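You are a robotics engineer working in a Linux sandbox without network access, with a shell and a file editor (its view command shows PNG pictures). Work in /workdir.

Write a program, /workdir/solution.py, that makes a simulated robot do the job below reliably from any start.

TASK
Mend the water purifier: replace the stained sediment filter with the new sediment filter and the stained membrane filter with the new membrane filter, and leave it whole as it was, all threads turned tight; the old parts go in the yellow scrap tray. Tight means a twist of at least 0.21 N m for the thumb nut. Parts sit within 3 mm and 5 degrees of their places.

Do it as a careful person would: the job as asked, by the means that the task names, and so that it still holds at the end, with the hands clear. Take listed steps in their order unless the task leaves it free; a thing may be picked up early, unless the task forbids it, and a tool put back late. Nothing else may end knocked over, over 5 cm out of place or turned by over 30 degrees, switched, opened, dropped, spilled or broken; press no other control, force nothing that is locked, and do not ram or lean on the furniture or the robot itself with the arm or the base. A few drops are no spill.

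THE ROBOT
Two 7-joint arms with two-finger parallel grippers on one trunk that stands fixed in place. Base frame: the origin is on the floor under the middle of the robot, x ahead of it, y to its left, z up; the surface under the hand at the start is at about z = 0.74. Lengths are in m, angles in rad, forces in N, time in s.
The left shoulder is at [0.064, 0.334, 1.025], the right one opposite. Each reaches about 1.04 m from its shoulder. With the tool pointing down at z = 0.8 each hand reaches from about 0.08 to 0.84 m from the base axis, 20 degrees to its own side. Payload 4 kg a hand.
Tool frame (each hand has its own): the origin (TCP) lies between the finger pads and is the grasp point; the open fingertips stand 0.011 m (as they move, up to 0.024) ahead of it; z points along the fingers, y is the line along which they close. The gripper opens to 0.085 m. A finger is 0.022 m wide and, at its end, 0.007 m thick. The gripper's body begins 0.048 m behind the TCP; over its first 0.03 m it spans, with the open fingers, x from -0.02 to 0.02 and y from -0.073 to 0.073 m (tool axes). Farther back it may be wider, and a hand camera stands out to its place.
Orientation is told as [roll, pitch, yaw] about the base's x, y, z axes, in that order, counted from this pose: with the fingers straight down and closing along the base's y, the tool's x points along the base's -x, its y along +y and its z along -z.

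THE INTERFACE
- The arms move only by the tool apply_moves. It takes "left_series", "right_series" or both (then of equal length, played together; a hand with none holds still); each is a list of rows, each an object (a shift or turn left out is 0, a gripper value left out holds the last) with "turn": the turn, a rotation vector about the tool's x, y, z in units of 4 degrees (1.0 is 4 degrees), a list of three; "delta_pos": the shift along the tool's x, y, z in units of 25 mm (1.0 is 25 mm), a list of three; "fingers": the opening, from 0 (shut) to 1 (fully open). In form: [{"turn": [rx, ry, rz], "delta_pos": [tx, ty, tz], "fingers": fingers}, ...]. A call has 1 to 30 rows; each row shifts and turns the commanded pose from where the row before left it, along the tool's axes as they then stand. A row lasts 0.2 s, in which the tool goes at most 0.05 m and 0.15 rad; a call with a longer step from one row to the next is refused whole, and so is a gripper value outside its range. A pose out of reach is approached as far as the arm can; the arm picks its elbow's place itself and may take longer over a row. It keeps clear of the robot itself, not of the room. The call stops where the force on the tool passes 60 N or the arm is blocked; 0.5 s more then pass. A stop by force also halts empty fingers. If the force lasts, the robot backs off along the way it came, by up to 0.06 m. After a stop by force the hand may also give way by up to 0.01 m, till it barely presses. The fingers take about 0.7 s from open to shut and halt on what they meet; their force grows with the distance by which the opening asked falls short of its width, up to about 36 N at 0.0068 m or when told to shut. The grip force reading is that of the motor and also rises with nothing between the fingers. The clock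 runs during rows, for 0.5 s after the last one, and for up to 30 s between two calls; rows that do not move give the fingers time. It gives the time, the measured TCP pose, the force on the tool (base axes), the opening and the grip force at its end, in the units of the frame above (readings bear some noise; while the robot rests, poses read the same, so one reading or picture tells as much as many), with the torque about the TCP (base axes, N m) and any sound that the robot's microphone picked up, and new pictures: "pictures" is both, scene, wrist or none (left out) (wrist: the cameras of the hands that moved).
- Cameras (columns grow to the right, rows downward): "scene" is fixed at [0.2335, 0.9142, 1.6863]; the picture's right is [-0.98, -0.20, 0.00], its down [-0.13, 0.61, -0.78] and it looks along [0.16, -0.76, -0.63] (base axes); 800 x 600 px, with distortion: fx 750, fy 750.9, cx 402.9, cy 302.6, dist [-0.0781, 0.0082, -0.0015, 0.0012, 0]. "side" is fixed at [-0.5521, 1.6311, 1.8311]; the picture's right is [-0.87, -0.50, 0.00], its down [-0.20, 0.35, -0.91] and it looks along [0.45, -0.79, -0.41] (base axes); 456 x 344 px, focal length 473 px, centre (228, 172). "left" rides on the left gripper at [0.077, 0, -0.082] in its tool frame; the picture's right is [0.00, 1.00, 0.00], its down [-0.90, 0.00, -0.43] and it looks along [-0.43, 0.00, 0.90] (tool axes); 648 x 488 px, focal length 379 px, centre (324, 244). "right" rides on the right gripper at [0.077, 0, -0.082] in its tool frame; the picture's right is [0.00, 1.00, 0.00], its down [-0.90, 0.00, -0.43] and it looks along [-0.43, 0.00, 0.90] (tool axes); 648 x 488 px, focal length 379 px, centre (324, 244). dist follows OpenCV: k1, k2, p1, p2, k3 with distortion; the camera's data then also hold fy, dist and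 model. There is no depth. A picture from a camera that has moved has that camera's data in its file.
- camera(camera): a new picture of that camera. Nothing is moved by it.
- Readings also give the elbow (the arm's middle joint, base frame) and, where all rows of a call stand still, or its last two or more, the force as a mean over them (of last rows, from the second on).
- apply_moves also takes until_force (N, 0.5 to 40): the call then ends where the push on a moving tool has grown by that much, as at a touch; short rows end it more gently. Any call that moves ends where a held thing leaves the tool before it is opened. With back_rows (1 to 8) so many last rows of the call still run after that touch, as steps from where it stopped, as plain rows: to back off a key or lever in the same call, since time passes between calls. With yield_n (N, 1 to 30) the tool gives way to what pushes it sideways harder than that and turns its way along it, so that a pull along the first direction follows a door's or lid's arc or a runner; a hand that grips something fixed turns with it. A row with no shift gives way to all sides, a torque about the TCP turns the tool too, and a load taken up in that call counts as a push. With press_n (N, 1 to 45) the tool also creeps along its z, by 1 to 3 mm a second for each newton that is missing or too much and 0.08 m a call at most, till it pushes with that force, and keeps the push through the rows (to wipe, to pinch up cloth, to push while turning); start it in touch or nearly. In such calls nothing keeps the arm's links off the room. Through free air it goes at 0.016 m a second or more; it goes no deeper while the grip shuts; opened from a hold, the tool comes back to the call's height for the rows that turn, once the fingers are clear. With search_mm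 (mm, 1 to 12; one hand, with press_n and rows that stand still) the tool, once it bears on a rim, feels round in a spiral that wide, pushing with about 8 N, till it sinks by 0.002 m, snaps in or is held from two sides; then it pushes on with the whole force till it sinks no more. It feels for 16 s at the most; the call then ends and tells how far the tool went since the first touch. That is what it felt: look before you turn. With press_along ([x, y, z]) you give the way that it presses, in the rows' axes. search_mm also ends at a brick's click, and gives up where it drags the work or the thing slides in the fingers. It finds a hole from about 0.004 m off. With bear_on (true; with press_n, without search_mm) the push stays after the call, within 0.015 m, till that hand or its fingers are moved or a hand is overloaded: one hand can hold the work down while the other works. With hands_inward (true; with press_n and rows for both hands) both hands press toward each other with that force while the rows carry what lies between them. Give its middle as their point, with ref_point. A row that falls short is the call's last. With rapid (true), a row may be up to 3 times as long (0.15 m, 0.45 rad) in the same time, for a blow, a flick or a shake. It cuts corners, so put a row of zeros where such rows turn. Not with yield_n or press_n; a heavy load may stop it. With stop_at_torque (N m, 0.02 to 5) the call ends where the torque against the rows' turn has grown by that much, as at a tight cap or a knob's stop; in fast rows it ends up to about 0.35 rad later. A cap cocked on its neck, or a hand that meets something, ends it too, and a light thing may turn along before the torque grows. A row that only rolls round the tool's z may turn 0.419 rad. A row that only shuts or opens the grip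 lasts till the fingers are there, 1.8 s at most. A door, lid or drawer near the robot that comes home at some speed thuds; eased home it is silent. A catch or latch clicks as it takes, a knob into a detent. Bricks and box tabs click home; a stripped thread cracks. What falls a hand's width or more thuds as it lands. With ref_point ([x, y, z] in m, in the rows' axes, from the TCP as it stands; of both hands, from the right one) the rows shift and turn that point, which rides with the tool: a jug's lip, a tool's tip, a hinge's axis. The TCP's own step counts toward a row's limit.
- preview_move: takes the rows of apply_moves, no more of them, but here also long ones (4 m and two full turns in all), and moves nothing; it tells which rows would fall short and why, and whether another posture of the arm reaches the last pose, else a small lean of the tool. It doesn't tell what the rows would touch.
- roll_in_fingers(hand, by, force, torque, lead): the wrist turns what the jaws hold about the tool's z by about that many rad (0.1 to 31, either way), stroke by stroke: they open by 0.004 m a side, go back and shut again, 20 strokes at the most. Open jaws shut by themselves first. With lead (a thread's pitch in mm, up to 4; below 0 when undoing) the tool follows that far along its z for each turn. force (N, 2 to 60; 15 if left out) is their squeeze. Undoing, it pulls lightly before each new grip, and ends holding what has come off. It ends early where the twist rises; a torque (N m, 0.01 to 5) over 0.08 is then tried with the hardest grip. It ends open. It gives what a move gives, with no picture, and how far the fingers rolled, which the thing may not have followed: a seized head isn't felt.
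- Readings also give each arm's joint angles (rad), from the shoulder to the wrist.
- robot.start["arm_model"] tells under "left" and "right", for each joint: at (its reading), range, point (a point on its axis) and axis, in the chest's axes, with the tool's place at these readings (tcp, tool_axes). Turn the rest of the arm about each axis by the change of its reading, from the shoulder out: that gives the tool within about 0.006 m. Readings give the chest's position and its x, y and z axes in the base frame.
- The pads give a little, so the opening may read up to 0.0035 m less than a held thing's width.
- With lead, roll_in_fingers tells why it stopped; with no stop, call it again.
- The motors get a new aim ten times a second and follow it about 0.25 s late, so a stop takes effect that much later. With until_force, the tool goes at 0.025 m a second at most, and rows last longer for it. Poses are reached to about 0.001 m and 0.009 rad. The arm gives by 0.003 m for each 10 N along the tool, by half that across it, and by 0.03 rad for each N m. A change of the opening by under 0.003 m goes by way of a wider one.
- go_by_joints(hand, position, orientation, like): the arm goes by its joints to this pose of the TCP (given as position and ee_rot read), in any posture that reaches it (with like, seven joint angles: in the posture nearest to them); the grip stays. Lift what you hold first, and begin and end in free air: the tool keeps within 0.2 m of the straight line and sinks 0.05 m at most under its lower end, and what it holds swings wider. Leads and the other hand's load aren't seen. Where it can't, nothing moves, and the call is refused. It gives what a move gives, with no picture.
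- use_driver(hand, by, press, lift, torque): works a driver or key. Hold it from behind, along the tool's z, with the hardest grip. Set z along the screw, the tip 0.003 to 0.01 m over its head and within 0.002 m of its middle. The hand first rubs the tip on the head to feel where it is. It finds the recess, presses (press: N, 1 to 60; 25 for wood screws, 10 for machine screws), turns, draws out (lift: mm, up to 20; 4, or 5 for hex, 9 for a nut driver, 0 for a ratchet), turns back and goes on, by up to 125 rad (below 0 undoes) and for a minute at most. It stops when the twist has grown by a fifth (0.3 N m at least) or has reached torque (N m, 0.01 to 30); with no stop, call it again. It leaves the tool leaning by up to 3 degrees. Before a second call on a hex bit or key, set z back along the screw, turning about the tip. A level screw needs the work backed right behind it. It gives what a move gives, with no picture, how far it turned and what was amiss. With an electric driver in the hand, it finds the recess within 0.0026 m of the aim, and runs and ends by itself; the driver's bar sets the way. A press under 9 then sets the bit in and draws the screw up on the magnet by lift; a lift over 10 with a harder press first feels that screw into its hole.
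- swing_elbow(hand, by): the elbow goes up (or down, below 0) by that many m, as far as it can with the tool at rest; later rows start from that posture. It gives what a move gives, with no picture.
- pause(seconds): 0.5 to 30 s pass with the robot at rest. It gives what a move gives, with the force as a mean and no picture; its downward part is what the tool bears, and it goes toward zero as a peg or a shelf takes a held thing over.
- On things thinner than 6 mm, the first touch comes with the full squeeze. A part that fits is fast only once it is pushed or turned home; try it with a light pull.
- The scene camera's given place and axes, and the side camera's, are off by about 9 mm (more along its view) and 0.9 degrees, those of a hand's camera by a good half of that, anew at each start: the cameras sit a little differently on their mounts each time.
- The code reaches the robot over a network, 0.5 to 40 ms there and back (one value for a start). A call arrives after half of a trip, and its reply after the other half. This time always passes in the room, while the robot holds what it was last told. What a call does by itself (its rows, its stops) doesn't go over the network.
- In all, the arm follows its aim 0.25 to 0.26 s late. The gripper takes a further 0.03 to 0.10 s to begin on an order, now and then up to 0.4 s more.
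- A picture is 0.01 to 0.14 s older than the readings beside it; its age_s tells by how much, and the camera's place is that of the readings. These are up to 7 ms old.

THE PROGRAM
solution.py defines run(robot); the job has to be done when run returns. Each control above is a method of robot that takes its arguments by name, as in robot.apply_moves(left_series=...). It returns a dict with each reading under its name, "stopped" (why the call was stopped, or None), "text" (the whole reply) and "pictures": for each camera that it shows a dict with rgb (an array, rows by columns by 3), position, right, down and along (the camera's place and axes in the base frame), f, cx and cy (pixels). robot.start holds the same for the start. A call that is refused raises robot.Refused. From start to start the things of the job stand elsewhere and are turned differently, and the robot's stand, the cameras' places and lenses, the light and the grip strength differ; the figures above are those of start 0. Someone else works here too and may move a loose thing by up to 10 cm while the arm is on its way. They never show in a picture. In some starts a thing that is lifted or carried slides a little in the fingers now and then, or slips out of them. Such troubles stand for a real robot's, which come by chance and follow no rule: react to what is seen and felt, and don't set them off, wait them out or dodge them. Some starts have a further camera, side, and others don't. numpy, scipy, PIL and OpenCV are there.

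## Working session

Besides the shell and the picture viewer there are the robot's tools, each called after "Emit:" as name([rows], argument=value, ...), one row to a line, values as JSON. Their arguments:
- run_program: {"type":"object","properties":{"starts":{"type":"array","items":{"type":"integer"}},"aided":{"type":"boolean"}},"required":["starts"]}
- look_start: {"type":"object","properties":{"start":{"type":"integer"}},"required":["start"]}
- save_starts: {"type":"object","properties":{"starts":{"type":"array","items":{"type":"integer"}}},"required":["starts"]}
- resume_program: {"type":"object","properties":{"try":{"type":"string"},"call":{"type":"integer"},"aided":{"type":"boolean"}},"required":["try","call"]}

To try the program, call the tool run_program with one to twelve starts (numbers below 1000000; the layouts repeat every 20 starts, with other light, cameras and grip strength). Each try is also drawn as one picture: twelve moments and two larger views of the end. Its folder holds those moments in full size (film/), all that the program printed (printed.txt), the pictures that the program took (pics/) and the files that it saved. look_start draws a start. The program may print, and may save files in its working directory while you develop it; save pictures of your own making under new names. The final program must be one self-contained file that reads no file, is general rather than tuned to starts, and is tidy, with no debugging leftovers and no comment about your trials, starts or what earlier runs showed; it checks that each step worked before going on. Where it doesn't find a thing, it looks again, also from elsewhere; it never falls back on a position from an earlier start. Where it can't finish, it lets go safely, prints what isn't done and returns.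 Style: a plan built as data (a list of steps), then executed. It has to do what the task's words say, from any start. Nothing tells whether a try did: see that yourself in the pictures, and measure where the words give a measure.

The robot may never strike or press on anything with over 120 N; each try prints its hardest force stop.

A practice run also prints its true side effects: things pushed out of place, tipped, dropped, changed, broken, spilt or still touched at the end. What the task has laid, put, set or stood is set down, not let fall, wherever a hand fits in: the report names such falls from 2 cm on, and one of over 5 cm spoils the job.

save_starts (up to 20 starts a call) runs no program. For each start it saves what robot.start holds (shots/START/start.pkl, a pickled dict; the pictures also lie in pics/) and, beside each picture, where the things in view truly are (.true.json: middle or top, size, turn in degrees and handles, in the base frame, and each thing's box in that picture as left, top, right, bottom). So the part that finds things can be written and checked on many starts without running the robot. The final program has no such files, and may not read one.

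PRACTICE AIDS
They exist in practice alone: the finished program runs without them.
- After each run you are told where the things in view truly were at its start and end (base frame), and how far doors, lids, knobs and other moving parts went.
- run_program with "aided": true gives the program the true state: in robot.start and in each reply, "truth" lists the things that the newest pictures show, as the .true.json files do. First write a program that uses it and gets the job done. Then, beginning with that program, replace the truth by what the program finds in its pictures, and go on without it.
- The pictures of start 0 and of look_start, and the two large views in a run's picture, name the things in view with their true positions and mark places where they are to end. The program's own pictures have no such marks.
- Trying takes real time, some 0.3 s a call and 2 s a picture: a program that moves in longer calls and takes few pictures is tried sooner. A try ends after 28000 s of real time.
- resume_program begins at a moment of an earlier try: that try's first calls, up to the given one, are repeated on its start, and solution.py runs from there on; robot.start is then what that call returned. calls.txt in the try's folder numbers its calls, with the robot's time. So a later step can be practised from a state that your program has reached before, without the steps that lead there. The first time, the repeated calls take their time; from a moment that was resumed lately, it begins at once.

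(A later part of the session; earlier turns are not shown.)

```bash
cd /workdir; cat src/c_vision.py src/d_find.py
```

```text
# ---------------------------------------------------------------- vision

class View:
    """A hand camera's picture, with its colour cast and brightness evened out."""

    def __init__(self, picture, arm):
        rgb = cv2.GaussianBlur(picture['rgb'].astype(np.float32), (0, 0), 0.8)
        sample = rgb[:320:4, ::4].reshape(-1, 3)
        bright = sample.mean(1)
        grey = (np.ptp(sample, axis=1) < 0.25 * bright) & (bright > 0.5 * np.percentile(bright, 90)) & (bright < 245)
        self.image = rgb * (0.62 / np.median(sample[grey] if grey.any() else sample + 1, axis=0))
        self.told = frame(picture['position'])
        self.told[:3, :3] = np.c_[picture['right'], picture['down'], picture['along']]
        self.focal, self.centre = picture['f'], np.array([picture['cx'], picture['cy']]) - 0.5
        self.arm, self.tool, self.opening = arm, arm.pose, arm.opening

    @property
    def pose(self):
        return self.told @ self.arm.mount

    def project(self, points, pose=None):
        local = transform(np.linalg.inv(self.pose if pose is None else pose), points)
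        return self.focal * local[..., :2] / np.maximum(local[..., 2:], 1e-3) + self.centre

    def inside(self, pixels, border=3):
        return ((pixels >= border) & (pixels <= np.array(self.image.shape[1::-1]) - 1 - border)).all(-1)

    def colours(self, pixels):
        return cv2.remap(self.image, pixels.astype(np.float32), None, cv2.INTER_LINEAR, borderMode=cv2.BORDER_REPLICATE)

    def cast(self, pixels, things):
        """For each pixel: which of the things shows there (-1: none; last: the hand), and in what paint."""
        rays = np.c_[(pixels - self.centre) / self.focal, np.ones(len(pixels))]
        depth, which = np.full(len(rays), np.inf), np.full(len(rays), -1)
        paint = np.tile(PAINT['table'], (len(rays), 1))
        bodies = [(thing.pose, thing.kind.solids) for thing in things] + [(self.tool, finger_solids(self.opening))]
        for index, (pose, solids) in enumerate(bodies):
            camera = np.linalg.inv(pose) @ self.pose
            turned = rays @ camera[:3, :3].T
            for solid in solids:
                reach = solid.hit(camera[:3, 3], turned)
                nearer = reach < depth
                depth[nearer], which[nearer], paint[nearer] = reach[nearer], index, PAINT[solid.paint]
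        return which, paint

    def shows(self, thing, scene):
        """Whether a thing ought to be in plain sight."""
        top = max(thing.kind.solids, key=lambda solid: solid.top)
        pixels = self.project(transform(thing.pose, np.array([(*top.at, top.top - 0.002), (0, 0, 0)])))
        return self.inside(pixels, 40).all() and self.cast(pixels[:1], scene)[0][0] == scene.index(thing)

    def expected_edges(self, group, scene):
        """The visible edges of a group of things: points, normals in the picture, and steps in colour."""
        points, ways = [], []
        for thing in group:
            eye = transform(np.linalg.inv(thing.pose), self.pose[:3, 3])
            for solid in thing.kind.solids:
                step = 5 * np.linalg.norm(eye - (*solid.at, solid.top)) / self.focal
                point, way = solid.outline(eye, step)
                points.append(transform(thing.pose, point))
                ways.append(way @ thing.pose[:3, :3].T)
        points, ways = np.concatenate(points), np.concatenate(ways)
        pixels = self.project(points)
        normals = (self.project(points + 1e-5 * ways) - pixels)[:, ::-1] * (1, -1)
        normals /= np.linalg.norm(normals, axis=1, keepdims=True) + 1e-12
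        things = group + [thing for thing in scene if thing not in group]
        keep = np.flatnonzero(self.inside(pixels))
        for gap in (0.03, 2.0):
            sides = np.concatenate([pixels[keep] + sign * gap * normals[keep] for sign in (1, -1)])
            ahead, behind = np.split(self.cast(sides, things)[1], 2)
            steps = ahead - behind
            shows = np.nan_to_num(np.linalg.norm(steps, axis=1)) > 0.15
            keep, steps = keep[shows], steps[shows]
        return points[keep], normals[keep], steps

    def found_edges(self, points, normals, steps, reach):
        """Where, along its normal, each expected edge shows in the picture, and how clearly (0 to 1)."""
        pixels = self.project(points)
        offsets = np.arange(-reach - 1.5, reach + 1.6, 0.5)
        lines = pixels[:, None] + offsets[:, None] * normals[:, None]
        across = normals[:, None, ::-1] * (1, -1)
        profile = sum(self.colours(lines + side * across) for side in (-1.5, 0, 1.5)) / 3
        signal = (profile * steps[:, None]).sum(2) / (steps ** 2).sum(1, keepdims=True)
        slope = (signal[:, 3:] - signal[:, :-3]) / 1.5
        offsets = offsets[:-3] + 0.75
        peak = np.zeros(slope.shape, bool)
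        peak[:, 1:-1] = (slope[:, 1:-1] >= slope[:, 2:]) & (slope[:, 1:-1] > slope[:, :-2])
        merit = np.where(peak, np.clip(slope, 0, 0.3) * (1 - 0.5 * (offsets / (reach + 1)) ** 2), 0)
        rows, best = np.arange(len(points)), merit.argmax(1).clip(1, len(offsets) - 2)
        before, top, after = (slope[rows, best + k] for k in (-1, 0, 1))
        shift = offsets[best] + 0.25 * np.clip((before - after) / np.minimum(before - 2 * top + after, -1e-6), -2, 2)
        clear = np.where(peak[rows, best], np.clip((top - 0.02) / 0.08, 0, 1), 0)
        return pixels + shift[:, None] * normals, clear

    def plan(self, xs, ys, z):
        """The picture laid onto the plane at height z, and where it covers that plane."""
        points = np.stack(np.broadcast_arrays(xs[:, None], ys[None], z), -1)
        pixels = self.project(points)
        if not hasattr(self, 'open_field'):
            coarse = lattice(*(np.arange(0, size, 4) for size in self.image.shape[:2]))[:, ::-1]
            held = [self.arm.held] if self.arm.held else []
            self.open_field = (self.cast(coarse, held)[0] < 0).reshape(-1, (self.image.shape[1] + 3) // 4)
        seen = self.inside(pixels)
        columns, rows = (pixels[seen] / 4).astype(int).T
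        seen[seen] = self.open_field[rows, columns]
        return self.colours(pixels), seen


ON_TABLE = (0.02, 0.02, 1e-6, 1e-6, 1e-6, 0.3)
FIXED = (1e-6,) * 6
MOUNT_PLAY = (0.005,) * 3 + (0.01,) * 3


def fit(thing, views, scene, play=ON_TABLE, calibrate=False, reaches=(14, 7, 3, 2)):
    """Move a thing, with all that it holds, onto its edges in the views.

    play is how freely it may shift and turn along its own axes. With calibrate, the
    camera's place on the hand is fitted too. Gives the share of the expected edges that
    were found, along whichever of its x and y axes they tell less about.
    """
    group = [thing] + [other for other in scene if other.holder is thing]
    arm = views[0].arm
    scale = np.r_[play, MOUNT_PLAY if calibrate else []]
    support = 0.0
    for reach in reaches:
        matches = []
        for view in views:
            points, normals, steps = view.expected_edges(group, scene)
            if len(points):
                pixels, clear = view.found_edges(points, normals, steps, reach)
                strength = np.minimum(np.linalg.norm(steps, axis=1), 0.8)
                matches.append((view, transform(np.linalg.inv(thing.pose), points), normals, pixels, clear, strength))
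        if sum(len(match[1]) for match in matches) < 20:
            return 0.0
        clear, strength = (np.concatenate([match[k] for match in matches]) for k in (4, 5))

        def misses(x):
            step = x * scale
            pose = thing.pose @ frame(step[:3], step[3:6])
            mount = frame(step[6:9], step[9:]) if calibrate else np.eye(4)
            return np.concatenate([((view.project(transform(pose, points), view.pose @ mount) - pixels) * normals).sum(1)
                                   for view, points, normals, pixels, _, _ in matches])

        x = np.zeros(len(scale))
        miss = misses(x)
        slopes = np.array([(misses(0.01 * unit) - miss) / 0.01 for unit in np.eye(len(x))]).T
        for width in np.geomspace(reach, max(0.7, reach / 6), 8):
            weight = clear * strength / (1 + ((miss + slopes @ x) / width) ** 2) ** 2
            x = -np.linalg.solve(slopes.T @ (weight[:, None] * slopes) + np.eye(len(x)), slopes.T @ (weight * miss))
        found = clear * (np.abs(misses(x)) < 1.5)
        telling = strength[:, None] * slopes[:, :2] ** 2
        telling /= (telling / strength[:, None]).max(0)
        support = (found @ telling / np.maximum(telling.sum(0), 3)).min()
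        step = x * scale
        thing.local = thing.local @ frame(step[:3], step[3:6])
        if calibrate:
            arm.mount = arm.mount @ frame(step[6:9], step[9:])
    return support


CELL = 0.003
XS, YS = np.arange(0.1, 0.9, CELL), np.arange(-0.7, 0.5, CELL)      # the grid laid over the table


def ramp(value, low, high):
    return np.clip((value - low) / (high - low), 0, 1)


def likeness(colours, look):
    """How much each cell of a plan picture has a look: a hue, 'dark', 'white' or 'pale' (lighter than around)."""
    hue, saturation, value = cv2.split(cv2.cvtColor(colours, cv2.COLOR_RGB2HSV))
    if look == 'dark':
        return ramp(value, 0.44, 0.3)
    if look == 'white':
        return ramp(value, 0.35, 0.55) * ramp(saturation, 0.3, 0.15)
    if look == 'pale':
        return ramp(value - cv2.GaussianBlur(value, (0, 0), 0.01 / CELL), 0, 0.07) * ramp(saturation, 0.3, 0.15)
    middle, spread = HUES[look]
    return np.exp(-0.5 * (wrap(hue - middle, 360) / spread) ** 2) * ramp(saturation, 0.22, 0.42) * ramp(value, 0.08, 0.16)


def candidates(thing, views, scene, floor, within=None, count=4):
    """The poses on a level floor at which the thing's marks agree best with the views."""
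    parts = [(thing.kind, np.eye(4))] + [(other.kind, other.local) for other in scene if other.holder is thing]
    marks = [(look, round(floor + local[2, 3] + z, 3), transform(local, np.c_[points, np.zeros(len(points))])[:, :2])
             for kind, local in parts for look, z, points in kind.marks]
    plans = {z: [view.plan(XS, YS, z) for view in views] for z in {mark[1] for mark in marks}}
    size = max(np.hypot(*mark[2].T).max() for mark in marks)
    pad, maps = int(size / CELL) + 2, {}
    for look, z in {mark[:2] for mark in marks}:
        total, seen_by = 0.003, 0.01
        for colours, seen in plans[z]:
            like = likeness(colours, look.lstrip('-'))
            total, seen_by = total + seen * (1 - like if look[0] == '-' else like), seen_by + seen
        maps[look, z] = np.pad((total / seen_by).astype(np.float32), pad)
    stride = 2 if size > 0.1 else 1
    xs, ys = XS[::stride], YS[::stride]
    best, best_yaw = np.full((len(xs), len(ys)), -np.inf), np.zeros((len(xs), len(ys)))
    for yaw in np.arange(0, thing.kind.period + 1e-6, 0.003 * (1 + stride) / size):
        score = 0
        for look, z, points in marks:
            cells = np.round(points @ level(0, 0, 0, yaw)[:2, :2].T / CELL).astype(int) + pad
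            total = sum(maps[look, z][i:i + len(XS):stride, j:j + len(YS):stride] for i, j in cells)
            score = score + np.log(0.15 + total / len(cells))
        better = score > best
        best[better], best_yaw[better] = score[better], yaw
    if within:
        best[np.hypot(xs[:, None] - thing.pose[0, 3], ys - thing.pose[1, 3]) > within] = -np.inf
    poses = []
    for _ in range(count):
        i, j = np.unravel_index(best.argmax(), best.shape)
        poses.append(level(xs[i], ys[j], floor, best_yaw[i, j]))
        best[np.hypot(xs[:, None] - xs[i], ys - ys[j]) < 0.02] = -np.inf
    return poses


def height_map(things):
    """How high the things stand over each cell of the grid."""
    heights = np.zeros((len(XS), len(YS)), np.float32)
    for thing in things:
        for solid in thing.kind.solids:
            if np.isscalar(solid.size):
                outline = ring(solid.size, 12) + solid.at
            else:
                outline = lattice((-1, 1), (-1, 1)) * solid.size + solid.at
            corners = transform(thing.pose, np.array([(*xy, z) for xy in outline for z in (solid.bottom, solid.top)]))
            cells = np.round((corners[:, 1::-1] - (YS[0], XS[0])) / CELL).astype(np.int32)
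            cover = cv2.fillConvexPoly(np.zeros_like(heights), cv2.convexHull(cells), corners[:, 2].max() - TABLE)
            heights = np.maximum(heights, cover)
    return heights


def disc(radius):
    cells = int(radius / CELL)
    return np.hypot(*np.ogrid[-cells:cells + 1, -cells:cells + 1]) < cells + 0.5


def distance_to(cells):
    """The distance from each cell of the grid to the marked ones; below 0 within them."""
    return (ndimage.distance_transform_edt(~cells) - ndimage.distance_transform_edt(cells)) * CELL


def lookup(grid, places, points):
    """The least value of a grid under a set of points, laid out at each of the places."""
    cells = np.round((places[:, None] + points - (XS[0], YS[0])) / CELL).astype(int)
    return grid[cells[..., 0].clip(0, len(XS) - 1), cells[..., 1].clip(0, len(YS) - 1)].min(1)


class Table:
    """Where the table is bare, and what stands on and around it besides the things of the job."""

    def __init__(self, views, scene):
        beside = distance_to(height_map(scene) > 0)
        self.bare = np.zeros(beside.shape, bool)
        steps = []
        for view in views:
            colours, seen = view.plan(XS, YS, TABLE)
            _, saturation, value = cv2.split(cv2.cvtColor(colours, cv2.COLOR_RGB2HSV))
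            step = np.abs(np.gradient(np.log(cv2.GaussianBlur(value, (0, 0), 0.7) + 0.05)))
            plain = seen & (saturation < 0.3) & (value > 0.25) & (np.hypot(*step) < 0.035) & (beside > 0)
            regions, _ = ndimage.label(ndimage.binary_opening(plain, disc(0.01)))
            touching = np.bincount(regions[beside < 0.025], minlength=regions.max() + 1) > 60
            self.bare |= touching[regions] & (regions > 0)
            steps.append(np.ma.array(step, mask=[~seen] * 2))
        front, wall = (self.border(steps, beside < 0, axis) for axis in (0, 1))
        self.wall = YS[wall]
        self.bare = ndimage.binary_closing(self.bare, disc(0.007))
        self.bare[:front + 2], self.bare[:, :wall + 2] = False, False
        self.clutter = np.where(ndimage.binary_opening(~self.bare & (beside > 0.015), disc(0.007)), 0.22, 0.0)
        self.clutter[:front + 6], self.clutter[:, :wall + 2] = 0.0, np.inf

    @staticmethod
    def border(steps, taken, axis):
        """The first long straight edge before the things: the table's front (axis 0) or the wall's foot (1)."""
        lines = np.ma.array([np.ma.median(step[axis], axis=1 - axis) for step in steps]).mean(0).filled(1.0)
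        first = np.flatnonzero(taken.any(1 - axis))[0]
        return max(np.flatnonzero(lines[:first] > 0.04), default=0)
```

```bash
cd /workdir; cat src/e_arm.py
```

```text
# ---------------------------------------------------------------- arms

REACH, WRIST = 0.73, 0.31       # from the shoulder to the wrist at the most; from the wrist to the TCP
CLEAR = 0.96                    # a carried thing's foot travels this high
FREE = 0.926                    # and goes straight up at least this high before it moves sideways
REST = {'left': (0.33, 0.42, 1.18, 0.6), 'right': (0.34, -0.28, 1.2, -0.6)}


def turn_between(a, b):
    """The rotation vector, in the base frame, that turns frame a into frame b."""
    return Rotation.from_matrix(b[:3, :3] @ a[:3, :3].T).as_rotvec()


class Chain:
    """An arm's kinematics."""

    def __init__(self, start, name):
        model = start['arm_model'][name]
        self.side = 1 if name == 'left' else -1
        self.at, self.range = np.array(model['at']), np.array(model['range'])
        self.points = np.add(model['point'], start['chest position'])
        self.axes = model['axis'] / np.linalg.norm(model['axis'], axis=1, keepdims=True)
        self.tool = frame(np.add(model['tcp'], start['chest position']),
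                          Rotation.from_matrix(np.transpose(model['tool_axes'])).as_rotvec())
        self.shoulder = self.points[1]

    def forward(self, joints):
        """The tool's pose, and a point on each joint's axis with its direction."""
        link, points, axes = np.eye(4), [], []
        turns = Rotation.from_rotvec(self.axes * (joints - self.at)[:, None]).as_matrix()
        for point, axis, turn in zip(self.points, self.axes, turns):
            points.append(transform(link, point))
            axes.append(link[:3, :3] @ axis)
            link = link @ np.r_[np.c_[turn, point - turn @ point], [(0, 0, 0, 1)]]
        return link @ self.tool, np.array(points), np.array(axes)

    def posture(self, goal):
        """Joint angles for a pose, with the elbow high and leaning to the left, away from the wall."""
        upper, fore = np.linalg.norm(self.points[[3, 5]] - self.points[[1, 3]], axis=1)
        wrist = goal[:3, 3] - WRIST * goal[:3, 2] - self.shoulder
        length, ahead = min(np.linalg.norm(wrist), upper + fore - 0.002), wrist / np.linalg.norm(wrist)
        along = (upper ** 2 - fore ** 2 + length ** 2) / (2 * length)
        left = np.cross((0, 0, 1), ahead) / np.hypot(*ahead[:2])
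        for lean in np.arange(0.3, 1.0, 0.05):
            out = np.cos(lean) * np.cross(ahead, left) + np.sin(lean) * left
            elbow = along * ahead + np.sqrt(upper ** 2 - along ** 2) * out
            if self.side > 0 or elbow[1] > 0.12:
                break
        upper_yaw, fore_yaw = np.arctan2(*elbow[1::-1]), np.arctan2(*(wrist - elbow)[1::-1])
        guess = np.array([-self.side * upper_yaw, np.arccos(elbow[2] / upper),
                          self.side * (fore_yaw - upper_yaw), 1.3, 0, 1.4, 0])
        tool, _, axes = self.forward(guess)
        guess[6] = turn_between(tool, goal) @ axes[6]

        def misses(joints):
            tool, points, _ = self.forward(joints)
            beyond = joints - joints.clip(self.range[:, 0] + 0.08, self.range[:, 1] - 0.08)
            return np.r_[100 * (tool - goal)[:3, 3], 30 * turn_between(tool, goal),
                         10 * beyond, points[3] - self.shoulder - elbow]

        return least_squares(misses, guess, max_nfev=40).x


class Arm:
    """An arm with its hand, its camera, and what it holds."""

    def __init__(self, robot, name):
        self.robot, self.name = robot, name
        self.chain = Chain(robot.start, name)
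        self.rest = tool_down(*REST[name])
        self.mount, self.calibrated, self.held = np.eye(4), False, None
        self.read(robot.start)
        self.aim = self.pose

    def read(self, reply):
        position, angles, self.joints, self.opening, self.force, self.moment = (
            np.array(reply[f'{self.name}_{key}'])
            for key in ('position', 'ee_rot', 'joint angles', 'gripper_width', 'wrist_force', 'moment'))
        self.pose = frame(position, Rotation.from_euler('xyz', angles).as_rotvec()) @ tool_down(0, 0, 0)

    def call(self, control, **arguments):
        """Use one of the robot's controls. Gives why it stopped early, if it did."""
        try:
            reply = getattr(self.robot, control)(**arguments)
        except self.robot.Refused as refusal:
            raise Trouble(f'{control} was refused: {refusal}')
        self.read(reply)
        stopped = reply['stopped'] or ''
        if self.held and ('left the tool' in stopped or self.opening < self.held.kind.width / 2):
            thing, self.held, self.aim = self.held, None, self.pose
            thing.put(thing.pose)
            thing.lost = True
            raise Trouble(f'the {thing.name} slipped out of the fingers')
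        return stopped

    def look(self):
        self.call('pause', seconds=0.5)
        return View(self.robot.camera(camera=self.name)['pictures'][self.name], self)

    def grip(self, opening):
        self.call('apply_moves', **{f'{self.name}_series': [{'fingers': opening / 0.085}]})

    def play(self, shift, turn, count, **guard):
        """Shift (base axes) and turn (tool axes) the tool in so many rows. Gives whether the guard ended that."""
        start = self.aim
        rows = [{'turn': (turn / count / np.radians(4)).tolist(),
                 'delta_pos': (shift @ (start @ frame(turn=turn * row / count))[:3, :3] / count / 0.025).tolist()}
                for row in range(count)]
        for first in range(0, count, 30):
            stopped = self.call('apply_moves', **{f'{self.name}_series': rows[first:first + 30]}, **guard)
            if "row's line" in stopped:
                self.aim = shifted(start, shift * (shift @ (self.pose - start)[:3, 3]) / (shift @ shift))
                return True
            if stopped:
                self.aim = self.pose
                if 'the torque grew' in stopped:
                    return True
                raise Trouble(stopped)
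        self.aim = shifted(start @ frame(turn=turn), shift)
        if np.linalg.norm((self.pose - self.aim)[:3, 3]) > 0.01:
            raise Trouble(f'the {self.name} arm fell short')
        return False

    def move(self, goal, step=0.012, **guard):
        """Go straight to a pose, by a step a row. Gives whether the guard ended that."""
        shift, turn = (goal - self.aim)[:3, 3], turn_between(self.aim, goal) @ self.aim[:3, :3]
        size = max(np.linalg.norm(shift) / step, np.linalg.norm(turn) / 0.1)
        return size > 0.01 and self.play(shift, turn, int(size) + 1, **guard)

    def feel(self, rise, force, step=0.002):
        """Go slowly up or down till the force has grown by so much. Gives whether it did."""
        return self.move(shifted(self.aim, (0, 0, rise)), step, until_force=force)

    def spin(self, angle, rise=0.0, step=0.4, **guard):
        """Turn about the vertical, anticlockwise from above. Gives whether the guard ended that."""
        return self.play(np.array([0, 0, rise]), np.array([0, 0, -angle]), int(abs(angle) / step) + 1, **guard)

    def spin_room(self, way):
        """How far the tool can spin one way (1 or -1) within the yaws that suit the arm."""
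        return 1.8 - way * wrap(heading(self.aim) - self.easy_yaw(self.aim[:2, 3], 2.5))

    def travel(self, goal):
        """Go through free air by the joints, in legs that keep close to the straight line."""
        if np.abs(goal - self.aim).max() < 1e-4:
            return
        like = self.chain.posture(goal)
        midway = self.chain.forward((self.joints + like) / 2)[0]
        middle = (self.pose + goal)[:3, 3] / 2
        astray = midway[:3, 3] - middle
        if apart(self.pose, goal) > 0.08 and (np.linalg.norm(astray) > 0.04 or astray[2] < -0.01):
            self.travel(self.drawn_in(tool_down(*middle, heading(midway))))
            return self.travel(goal)
        angles = Rotation.from_matrix(goal[:3, :3] @ DOWN).as_euler('xyz')
        stopped = self.call('go_by_joints', hand=self.name, position=goal[:3, 3].tolist(),
                            orientation=angles.tolist(), like=like.tolist())
        self.aim = self.pose if stopped else goal
        if stopped:
            raise Trouble(stopped)

    def ceiling(self, places):
        """How high the tool can go over places that this arm may work at; 0 over the others."""
        away = np.linalg.norm(places - self.chain.shoulder[:2], axis=-1)
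        allowed = (0.28 < away) & (away < REACH) & ((self.name == 'right') | (places[..., 1] > -0.12))
        return allowed * (self.chain.shoulder[2] - WRIST + np.sqrt(np.abs(REACH ** 2 - away ** 2)))

    def serves(self, kind, pose):
        return self.ceiling(pose[:2, 3]) >= FREE + kind.grip

    def drawn_in(self, pose):
        """The pose, moved toward or away from the shoulder as far as is needed to reach it."""
        x, y, z = pose[:3, 3] - self.chain.shoulder
        away = np.hypot(x, y)
        reached = np.clip(away, 0.25, np.sqrt(REACH ** 2 - (z + WRIST) ** 2))
        return shifted(pose, np.array([x, y, 0]) * (reached / away - 1))

    def under_ceiling(self, pose, z):
        return at_height(pose, min(z, self.ceiling(pose[:2, 3]) or z))

    def come_over(self, pose, z):
        """Travel at height z to over a pose."""
        self.rise(z)
        self.travel(self.drawn_in(at_height(pose, z)))
        self.move(self.under_ceiling(pose, z))

    def rise(self, z):
        if self.aim[2, 3] < z - 0.002:
            self.move(self.under_ceiling(self.aim, z), step=0.025)
            self.move(self.drawn_in(at_height(self.aim, z)))

    def easy_yaw(self, places, turn=1.9):
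        """The yaw at which the wrist is so far turned from the end of its range."""
        x, y = (places - self.chain.shoulder[:2]).T
        return np.arctan2(y, x) + self.chain.side * turn

    def strain(self, places, yaw):
        """How awkward a yaw of the tool is over these places."""
        turn = self.chain.side * (yaw - self.easy_yaw(places, 0)) % (2 * np.pi)
        return np.abs(turn - 1.9) + 10 * ((turn < 0.35) | (turn > 5.9))
```

```bash
cd /workdir; cat src/f_job.py
```

```text
# ---------------------------------------------------------------- the bench

SURVEY = [(0.34, -0.26, 1.22, -0.6), (0.58, -0.28, 1.12, -0.6), (0.56, -0.05, 1.12, 0.0),
          (0.32, -0.03, 1.22, 0.0), (0.32, 0.12, 1.15, 0.0)]
SEARCH = [(0.48, 0.1, 1.1, -0.8), (0.48, 0.1, 1.1, -2.8), (0.45, -0.25, 1.15, -2.0), (0.45, -0.25, 1.15, -3.8)]
SURE = 0.35                     # the share of its edges that must show for a thing to count as found
YAWS = np.radians(np.arange(0, 360, 15))


def turned(points, yaw):
    return points @ level(0, 0, 0, yaw)[:2, :2].T


def hand_outline(opening):
    """The hand from above at yaw 0, in tiers: the height of each over the TCP, and points that cover it."""
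    pad = opening / 2
    return [(-0.024, lattice((-0.011, 0.011), (-pad - 0.012, -pad, pad, pad + 0.012))),
            (0.015, lattice((-0.02, 0.02), np.linspace(-0.073, 0.073, 9))),
            (0.048, np.r_[ring(0.06, 12), lattice((-0.11, -0.08), (-0.03, 0, 0.03))])]


def footprint(kind):
    """Points that cover a thing from above."""
    x, y = np.max([np.abs(solid.at) + solid.size for solid in kind.solids], axis=0)
    return lattice(np.linspace(-x, x, int(x / 0.008) + 2), (-y, 0, y))


def hold_pose(kind, pose, yaw):
    """The pose of a tool, near this yaw, that holds a thing of this kind at this pose."""
    if kind.period:
        yaw += wrap(heading(pose) - yaw, kind.period)
    return tool_down(pose[0, 3], pose[1, 3], pose[2, 3] + kind.grip, yaw)


class Bench:
    """The things of the job: where they are, and where there is room."""

    def __init__(self):
        self.base = Thing('purifier', BASE)
        self.tray = Thing('scrap tray', TRAY)
        self.table = None
        parts = [('stained sediment filter', filter_kind('orange', 'brown'), SLOTS['orange'], 0.03),
                 ('carbon filter', filter_kind('green', 'white'), SLOTS['green'], 0.03),
                 ('stained membrane filter', filter_kind('blue', 'brown'), SLOTS['blue'], 0.03),
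                 ('polishing filter', filter_kind('purple', 'white'), SLOTS['purple'], 0.03),
                 ('clamp plate', PLATE, 0, 0.155),
                 ('first nut', NUT, -STUD, 0.165), ('second nut', NUT, STUD, 0.165),
                 ('first pipe', PIPE, -0.076, 0.168), ('second pipe', PIPE, 0.076, 0.168)]
        self.seats = {name: level(x, 0, z) for name, _, x, z in parts}
        things = [self.base, self.tray] + [Thing(name, kind, self.base, self.seats[name]) for name, kind, *_ in parts]
        for use, colour in (('sediment', 'orange'), ('membrane', 'blue')):
            things.append(Thing(f'new {use} filter', filter_kind(colour, 'white')))
            self.seats[f'new {use} filter'] = self.seats[f'stained {use} filter']
        self.things = {thing.name: thing for thing in things}

    @property
    def scene(self):
        """The things whose place is known."""
        return [thing for thing in self.things.values()
                if not thing.lost and not getattr(thing.holder, 'lost', False)]

    def seat(self, thing):
        return self.base.pose @ self.seats[thing.name]

    def locate(self, thing, views, within=None):
        """Find a thing on the table: where it was, or else within some distance. Gives whether it was found."""
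        before, lost = thing.local, thing.lost
        others = [other for other in self.scene if thing not in (other, other.holder)]
        thing.lost = False
        if not lost and fit(thing, views, self.scene) > SURE:
            return True
        results = [(SURE, None)]
        thing.local = np.eye(4) if before is None else before
        for thing.local in candidates(thing, views, self.scene, TABLE, within):
            if all(apart(thing.pose, other.pose) > 0.02 for other in others):
                results.append((fit(thing, views, self.scene), thing.local))
        found = max(results, key=lambda result: result[0])[1]
        thing.local, thing.lost = (before, lost) if found is None else (found, False)
        return found is not None

    def obstacles(self, thing):
        """How high the other things stand; the tray as if it were full."""
        heights = height_map([other for other in self.scene if other is not thing])
        return np.maximum(heights, 0.16 * (height_map([self.tray]) > 0) * (self.tray.holder is None))

    def ease(self, arm, kind, heights, z, places, yaws):
        """How freely the hand can hold a thing with its TCP at height z: a score for each yaw and place."""
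        score = -0.002 * np.array([arm.strain(places, yaw) for yaw in yaws])
        for weight, standing in ((1.0, heights), (0.3, self.table.clutter)):
            tiers = [(distance_to(standing > z + over - TABLE - 0.004), points)
                     for over, points in hand_outline(kind.opening)]
            score += weight * np.array([np.min([lookup(gaps, places, turned(points, yaw)) for gaps, points in tiers],
                                               axis=0) for yaw in yaws]).clip(max=0.02)
        return score

    def free_spot(self, thing, arms, taken=()):
        """The pose in which the first arm best sets a thing down on the table, within reach of all the arms."""
        heights = height_map([other for other in self.scene if other is not thing] + list(taken))
        heights[height_map([self.tray]) > 0] = 0.16
        floor = np.minimum(distance_to(~self.table.bare) + 0.01, distance_to(heights > 0))
        places = lattice(XS[::3], YS[::3])
        places = places[lookup(floor, places, np.zeros((1, 2))) > 0.01]
        for arm in arms:
            places = places[arm.ceiling(places) > FREE + thing.kind.grip + 0.01]
        if not len(places):
            raise Trouble(f'there is no room to put the {thing.name} down')
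        z = TABLE + thing.kind.grip
        room = np.array([lookup(floor, places, turned(footprint(thing.kind), yaw)) for yaw in YAWS])
        score = (2 * room.clip(max=0.02) + 0.5 * room.clip(max=0.04)
                 + self.ease(arms[0], thing.kind, heights, z, places, YAWS)
                 - 0.02 * np.linalg.norm(places - self.seat(thing)[:2, 3], axis=1))
        yaw, place = np.unravel_index(score.argmax(), score.shape)
        if room[yaw, place] < 0.004:
            raise Trouble(f'there is no room to put the {thing.name} down')
        return tool_down(*places[place], z, YAWS[yaw])

    def scrap_spot(self, thing, arm):
        """The pose in which an arm best stands a filter in the tray."""
        heights = height_map([other for other in self.scene if other not in (thing, self.tray)])
        places = self.tray.pose[:2, 3] + turned(lattice((-0.02, 0, 0.02), (-0.048, 0.048)), heading(self.tray.pose))
        z = TABLE + 0.004 + thing.kind.grip
        score = (self.ease(arm, thing.kind, heights, z, places, YAWS)
                 + 2 * lookup(distance_to(heights > 0), places, ring(0.026)).clip(max=0.03)
                 - (arm.ceiling(places) < FREE + thing.kind.grip)
                 - 0.02 * np.linalg.norm(places - self.tray.pose[:2, 3], axis=1))
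        yaw, place = np.unravel_index(score.argmax(), score.shape)
        return tool_down(*places[place], z, YAWS[yaw])


# ---------------------------------------------------------------- the job

PITCH = 0.00125 / (2 * np.pi)   # a nut's rise for each radian
NUT_LEAD_IN = 0.006             # a loose nut rests this far above its seat
NUDGES = np.r_[[(0, 0)], ring(0.0012, 6), ring(0.0024, 12)]


class Job:
    """The steps of the job. Each checks its own result, and can be begun again after a Trouble."""

    def __init__(self, robot):
        self.arms = [Arm(robot, 'right'), Arm(robot, 'left')]
        self.bench = Bench()

    # ---- looking

    def use(self, arm):
        """Get the other arm out of the way, and this one's camera calibrated."""
        for other in self.arms:
            if other is not arm:
                other.travel(other.rest)
        if not arm.calibrated and not self.bench.base.lost:
            self.calibrate(arm, [], FIXED)

    def calibrate(self, arm, views, play):
        """Fit the camera's place on the hand to views of the purifier from all around."""
        base = self.bench.base
        place = transform(base.pose, np.array([-0.1 * (arm.name == 'left'), 0, 0]))[:2]
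        for turn in (0.9, 2.5, 4.1):
            arm.travel(arm.drawn_in(tool_down(*place, 1.07, arm.easy_yaw(place, turn))))
            views.append(arm.look())
        if fit(base, views, self.bench.scene, play, calibrate=True, reaches=(20, 12, 6, 3, 2)) < SURE:
            arm.mount = np.eye(4)
            base.lost = True
            raise Trouble('the purifier does not look as it should')
        arm.calibrated = True

    def survey(self):
        """Find all things, and where the table is free."""
        arm, bench = self.arms[0], self.bench
        self.use(arm)
        views = []
        for viewpoint in SURVEY:
            arm.travel(tool_down(*viewpoint))
            views.append(arm.look())
        bench.base.local, bench.base.lost = np.eye(4), False
        bench.base.local = candidates(bench.base, views, list(bench.things.values()), TABLE)[0]
        self.calibrate(arm, views, ON_TABLE)
        self.search(views)
        bench.table = Table(views, bench.scene)

    def search(self, views=()):
        """Find the things that are lost, looking from one place after another."""
        arm, viewpoints = self.arms[0], iter(SURVEY + SEARCH if not views else SEARCH)
        while True:
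            lost = [thing for thing in self.bench.things.values()
                    if thing.lost and not (views and self.bench.locate(thing, views))]
            if not lost:
                return
            viewpoint = next(viewpoints, None)
            if viewpoint is None:
                raise Trouble(f'the {lost[0].name} is nowhere to be seen')
            self.use(arm)
            arm.travel(tool_down(*viewpoint))
            views = [arm.look()]

    def sight(self, arm, thing):
        """Make sure of a thing's place by a picture, and note any loose thing that has been moved. Gives the view."""
        bench, view = self.bench, arm.look()
        thing = thing.holder or thing
        before = thing.pose
        thing.lost = not bench.locate(thing, [view], within=0.13)
        for other in bench.scene:
            if other.holder is None and other not in (thing, bench.base) and view.shows(other, bench.scene):
                bench.locate(other, [view], within=0.13)
        if thing.lost or apart(thing.pose, before) > 0.01:
            raise Trouble(f'the {thing.name} is not where it was')
        return view

    # ---- handling

    def arm_for(self, kind, *poses):
        """The arm that can lift a thing at all of these poses; the right one where both can with ease."""
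        def margin(arm):
            return min(min(arm.ceiling(pose[:2, 3]) for pose in poses) - FREE - kind.grip, 0.03)
        arm = max(self.arms, key=margin)
        return arm if margin(arm) >= 0 else None

    def grasp(self, arm, thing, goal=None):
        """Shut the fingers on a thing, after a look from high up and another from close by."""
        bench, kind = self.bench, thing.kind
        in_row = thing.holder is bench.base and kind is not NUT
        yaws = heading(thing.pose) + np.array([0, np.pi]) if kind.period else YAWS
        if in_row and not kind.period:
            yaws = heading(bench.base.pose) + np.array([0, np.pi])
        heights = height_map([other for other in bench.scene if other is not thing])
        score = bench.ease(arm, kind, heights * (thing.holder is not bench.base), thing.pose[2, 3] + kind.grip,
                           thing.pose[None, :2, 3], yaws)[:, 0]
        if kind.period and goal is not None:
            score -= 0.002 * arm.strain(goal[:2, 3], yaws - heading(thing.pose) + heading(goal))
        yaw = yaws[score.argmax()]
        self.use(arm)
        arm.come_over(hold_pose(kind, thing.pose, yaw), CLEAR + kind.grip)
        arm.grip(kind.opening)
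        for _ in range(2):
            self.sight(arm, thing)
            arm.move(shifted(hold_pose(kind, thing.pose, yaw), (0, 0, 0.05)) if thing.pose[2, 3] < 0.85
                     else arm.under_ceiling(hold_pose(kind, thing.pose, yaw), thing.pose[2, 3] + kind.grip + 0.04))
        if arm.move(hold_pose(kind, thing.pose, yaw), step=0.005, until_force=5):
            raise Trouble(f'the fingers met something on their way to the {thing.name}')
        arm.grip(0)
        if abs(arm.opening - kind.width) > 0.004:
            arm.grip(kind.opening)
            raise Trouble(f'the fingers did not get hold of the {thing.name}')

    def lift(self, arm, thing):
        """Take up the thing that is between the shut fingers."""
        turn = np.round(wrap(heading(arm.pose) - heading(thing.pose)) / np.pi) * np.pi * (thing.kind.period > 0)
        along, _, below = transform(np.linalg.inv(arm.pose), thing.pose[:3, 3])
        before = thing.holder, thing.local
        thing.holder, thing.local = arm, frame((along, 0, below)) @ np.linalg.inv(tool_down(0, 0, 0, turn))
        arm.held = thing
        if arm.feel(min(0.03, arm.ceiling(arm.aim[:2, 3]) - arm.aim[2, 3]), force=12, step=0.005):
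            arm.held, (thing.holder, thing.local) = None, before
            arm.grip(thing.kind.opening)
            raise Trouble(f'the {thing.name} is stuck')
        arm.rise(CLEAR + thing.kind.grip)

    def fetch(self, thing, goal=None):
        """Get a thing into a hand that can bring it to the goal, if need be by way of the other. Gives that arm."""
        goals = [] if goal is None else [goal]
        while thing.holder not in self.arms or (goals and not thing.holder.serves(thing.kind, goal)):
            if thing.holder in self.arms:
                arms = [thing.holder, self.arm_for(thing.kind, goal)]
                if arms[1] is None:
                    raise Trouble(f'the place for the {thing.name} is out of reach')
                self.set_down(thing, self.bench.free_spot(thing, arms))
            arm = self.arm_for(thing.kind, thing.pose, *goals) or self.arm_for(thing.kind, thing.pose)
            if arm is None:
                raise Trouble(f'the {thing.name} is out of reach')
            self.grasp(arm, thing, goal)
            self.lift(arm, thing)
        return thing.holder

    def let_go(self, thing, holder, local=None):
        """Open the fingers and rise from a thing, which is now in this holder."""
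        arm = thing.holder
        thing.put(thing.pose, holder)
        if local is not None:
            thing.local = local
        arm.held = None
        arm.grip(thing.kind.opening)
        arm.rise(CLEAR + thing.kind.grip)

    def set_down(self, thing, spot, holder=None):
        """Set the held thing down at a spot on the table or in the tray, and see that it stands there."""
        arm, bench = thing.holder, self.bench
        arm.come_over(spot, CLEAR + thing.kind.grip)
        places = [other.pose for other in bench.scene if other.holder is None]
        self.sight(arm, holder) if holder else self.watch(arm)
        if any(apart(*pair) > 0.01 for pair in zip(places, [other.pose for other in bench.scene if other.holder is None])):
            raise Trouble('something has been moved')
        arm.move(shifted(spot, (0, 0, 0.025)))
        if not arm.feel(-0.045, force=3, step=0.003):
            raise Trouble(f'the {thing.name} found nothing to stand on')
        thing.put(level(*thing.pose[:2, 3], spot[2, 3] - thing.kind.grip, heading(thing.pose)), arm)
        self.let_go(thing, holder)
        if fit(thing, [arm.look()], bench.scene) < SURE:
            thing.put(thing.pose)
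            thing.lost = True
            raise Trouble(f'the {thing.name} is not where it was set down')

    def watch(self, arm):
        bench, view = self.bench, arm.look()
        for other in bench.scene:
            if other.holder is None and other is not bench.base and view.shows(other, bench.scene):
                bench.locate(other, [view], within=0.13)

    def insert(self, thing, rest=0.0):
        """Bring a thing to its seat and lower it till it bears, so far above that; nudge it off any rim."""
        bench, kind = self.bench, thing.kind
        arm = self.fetch(thing, bench.seat(thing))
        place = bench.seat(thing)[:2, 3]
        turn = 0.0
        if kind is NUT:
            turn = arm.easy_yaw(place) - heading(bench.base.pose)
        elif not kind.period:
            turn = min((0, np.pi), key=lambda flip: arm.strain(place, heading(bench.base.pose) + flip))

        def goal(rise):
            return bench.seat(thing) @ level(0, 0, rest + rise, turn) @ np.linalg.inv(thing.local)

        aside = goal(0)[:3, 1] * np.sign(goal(0)[:2, 1] @ (arm.chain.shoulder[:2] - place))
        arm.come_over(shifted(goal(0), 0.06 * aside), CLEAR + kind.grip)
        self.sight(arm, bench.base)
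        arm.come_over(goal(0), CLEAR + kind.grip)
        z = min(goal(0.04)[2, 3], arm.ceiling(place))
        if kind is not PLATE:
            arm.move(at_height(goal(0), z))
            self.sight(arm, bench.base)
        for nudge in NUDGES:
            arm.move(at_height(shifted(goal(0), (*nudge, 0)), z))
            touched = arm.feel(goal(-0.012)[2, 3] - z, force=4)
            if touched and arm.pose[2, 3] < goal(0.003)[2, 3]:
                return arm
            z = arm.aim[2, 3] + 0.003
            arm.move(at_height(arm.aim, z))
        raise Trouble(f'the {thing.name} does not go into its place')

    def check_seated(self, arm, thing):
        """See that a part sits in its place."""
        bench, seat = self.bench, thing.local
        view = self.sight(arm, bench.base)
        support = fit(thing, [view], bench.scene, reaches=(7, 3, 2))
        off, thing.local = apart(thing.local, seat), seat
        if support < SURE or off > 0.003:
            raise Trouble(f'the {thing.name} does not sit in its place')

    def regrip(self, arm, way):
        """Take a new hold on a nut, for a stroke one way. Gives how long that can be."""
        if arm.spin_room(way) < 1.0:
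            arm.grip(NUT.opening)
            arm.spin(-way * arm.spin_room(-way))
            arm.grip(0)
            if abs(arm.opening - NUT.width) > 0.004:
                raise Trouble('the fingers lost their hold on the nut')
        return arm.spin_room(way)

    def stroke(self, arm, nut, angle, **options):
        """Turn a nut along its thread. Gives whether the guard on the torque ended that."""
        room, z = arm.spin_room(1), arm.aim[2, 3]
        stopped = arm.spin(angle, PITCH * angle, **options)
        nut.local = shifted(nut.local, (0, 0, PITCH * (room - arm.spin_room(1))))
        return stopped

    def caught(self, arm):
        """Whether a light pull shows the nut to be on its thread."""
        start = arm.aim
        held = arm.feel(0.005, force=3.5, step=0.001)
        arm.move(start)
        return held

    def hold_nut(self, nut):
        arm = self.arm_for(NUT, nut.pose)
        if arm is None:
            raise Trouble(f'the {nut.name} is out of reach')
        self.grasp(arm, nut)
        return arm

    # ---- the steps

    def unscrew(self, nut):
        if nut.holder is not self.bench.base:
            return
        arm = self.hold_nut(nut)
        for _ in range(20):
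            self.stroke(arm, nut, self.regrip(arm, 1))
            if nut.local[2, 3] - self.bench.seats[nut.name][2, 3] > NUT_LEAD_IN / 2 and not self.caught(arm):
                return self.lift(arm, nut)
        raise Trouble(f'the {nut.name} does not come off')

    def lay_aside(self, thing):
        if thing.holder is None:
            return
        arm, plate = self.fetch(thing), self.bench.things['clamp plate']
        taken = []
        if plate.holder is self.bench.base:
            spot = self.bench.free_spot(plate, self.arms[:1])
            taken = [Thing('room for the plate', PLATE, None, level(*spot[:2, 3], TABLE, heading(spot)))]
        self.set_down(thing, self.bench.free_spot(thing, [arm], taken))

    def scrap(self, thing):
        tray = self.bench.tray
        if thing.holder is not tray:
            arm = self.fetch(thing, tray.pose)
            self.set_down(thing, self.bench.scrap_spot(thing, arm), tray)

    def put_in(self, thing):
        if thing.holder is self.bench.base:
            arm = self.arm_for(thing.kind, thing.pose)
            self.grasp(arm, thing)
            self.lift(arm, thing)
        arm = self.insert(thing)
        arm.feel(-0.005, force=8, step=0.001)
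        self.let_go(thing, self.bench.base, self.bench.seats[thing.name])
        self.check_seated(arm, thing)

    def screw_on(self, nut):
        """Start a nut on its stud, and run it down till it is nearly home."""
        seat = self.bench.seats[nut.name]
        if nut.holder is self.bench.base:
            arm = self.hold_nut(nut)
        else:
            arm = self.insert(nut, NUT_LEAD_IN)
            arm.held, nut.holder, nut.local = None, self.bench.base, shifted(seat, (0, 0, NUT_LEAD_IN))
        while (left := (nut.local - seat)[2, 3] - 0.001) > 0.0001:
            if self.stroke(arm, nut, -min(self.regrip(arm, -1), left / PITCH), stop_at_torque=0.12):
                break
        if not self.caught(arm):
            self.lift(arm, nut)
            raise Trouble(f'the {nut.name} did not take the thread')
        arm.grip(NUT.opening)
        arm.rise(CLEAR + NUT.grip)

    def tighten(self, nut, torque):
        arm = self.hold_nut(nut)
        for _ in range(10):
            if self.stroke(arm, nut, -self.regrip(arm, -1), step=0.15, stop_at_torque=0.1):
                break
        for _ in range(60):
            if arm.moment[2] >= torque:
                break
            self.regrip(arm, -1)
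            self.stroke(arm, nut, -0.04)
        else:
            raise Trouble(f'the {nut.name} does not get tight')
        nut.local = self.bench.seats[nut.name]
        arm.grip(NUT.opening)
        arm.rise(CLEAR + NUT.grip)

    def withdraw(self):
        for arm in self.arms:
            arm.travel(arm.rest)

    # ---- running them

    def back_off(self):
        """Bring both hands up into free air."""
        for arm in self.arms:
            if not arm.held and arm.opening < NUT.opening - 0.004:
                arm.grip(NUT.opening)
            arm.rise(CLEAR + (arm.held.kind if arm.held else NUT).grip)

    def attempt(self, step, arguments):
        """Do a step, starting it again after a Trouble. Gives whether it got done."""
        arguments = [self.bench.things.get(argument, argument) for argument in arguments]
        for count in range(6):
            try:
                if count:
                    self.back_off()
                if self.bench.table:
                    self.search()
                step(self, *arguments)
                return True
            except Trouble as trouble:
                print(f'{step.__name__}: {trouble}')
        return False


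PLAN = [
    (Job.survey,),
    (Job.lay_aside, 'first pipe'),
    (Job.lay_aside, 'second pipe'),
    (Job.unscrew, 'first nut'),
    (Job.lay_aside, 'first nut'),
    (Job.unscrew, 'second nut'),
    (Job.lay_aside, 'second nut'),
    (Job.lay_aside, 'clamp plate'),
    (Job.scrap, 'stained sediment filter'),
    (Job.put_in, 'new sediment filter'),
    (Job.scrap, 'stained membrane filter'),
    (Job.put_in, 'new membrane filter'),
    (Job.put_in, 'clamp plate'),
    (Job.screw_on, 'second nut'),
    (Job.screw_on, 'first nut'),
    (Job.tighten, 'first nut', 0.1),
    (Job.tighten, 'second nut', 0.3),
    (Job.tighten, 'first nut', 0.3),
    (Job.tighten, 'second nut', 0.3),
    (Job.put_in, 'second pipe'),
    (Job.put_in, 'first pipe'),
    (Job.withdraw,),
]


def run(robot):
    job = Job(robot)
    for index, (step, *arguments) in enumerate(PLAN):
        if not job.attempt(step, arguments):
            print('Not done:', '; '.join(' '.join(map(str, [step.__name__, *rest])) for step, *rest in PLAN[index:]))
            return
    print('The purifier is mended.')
```

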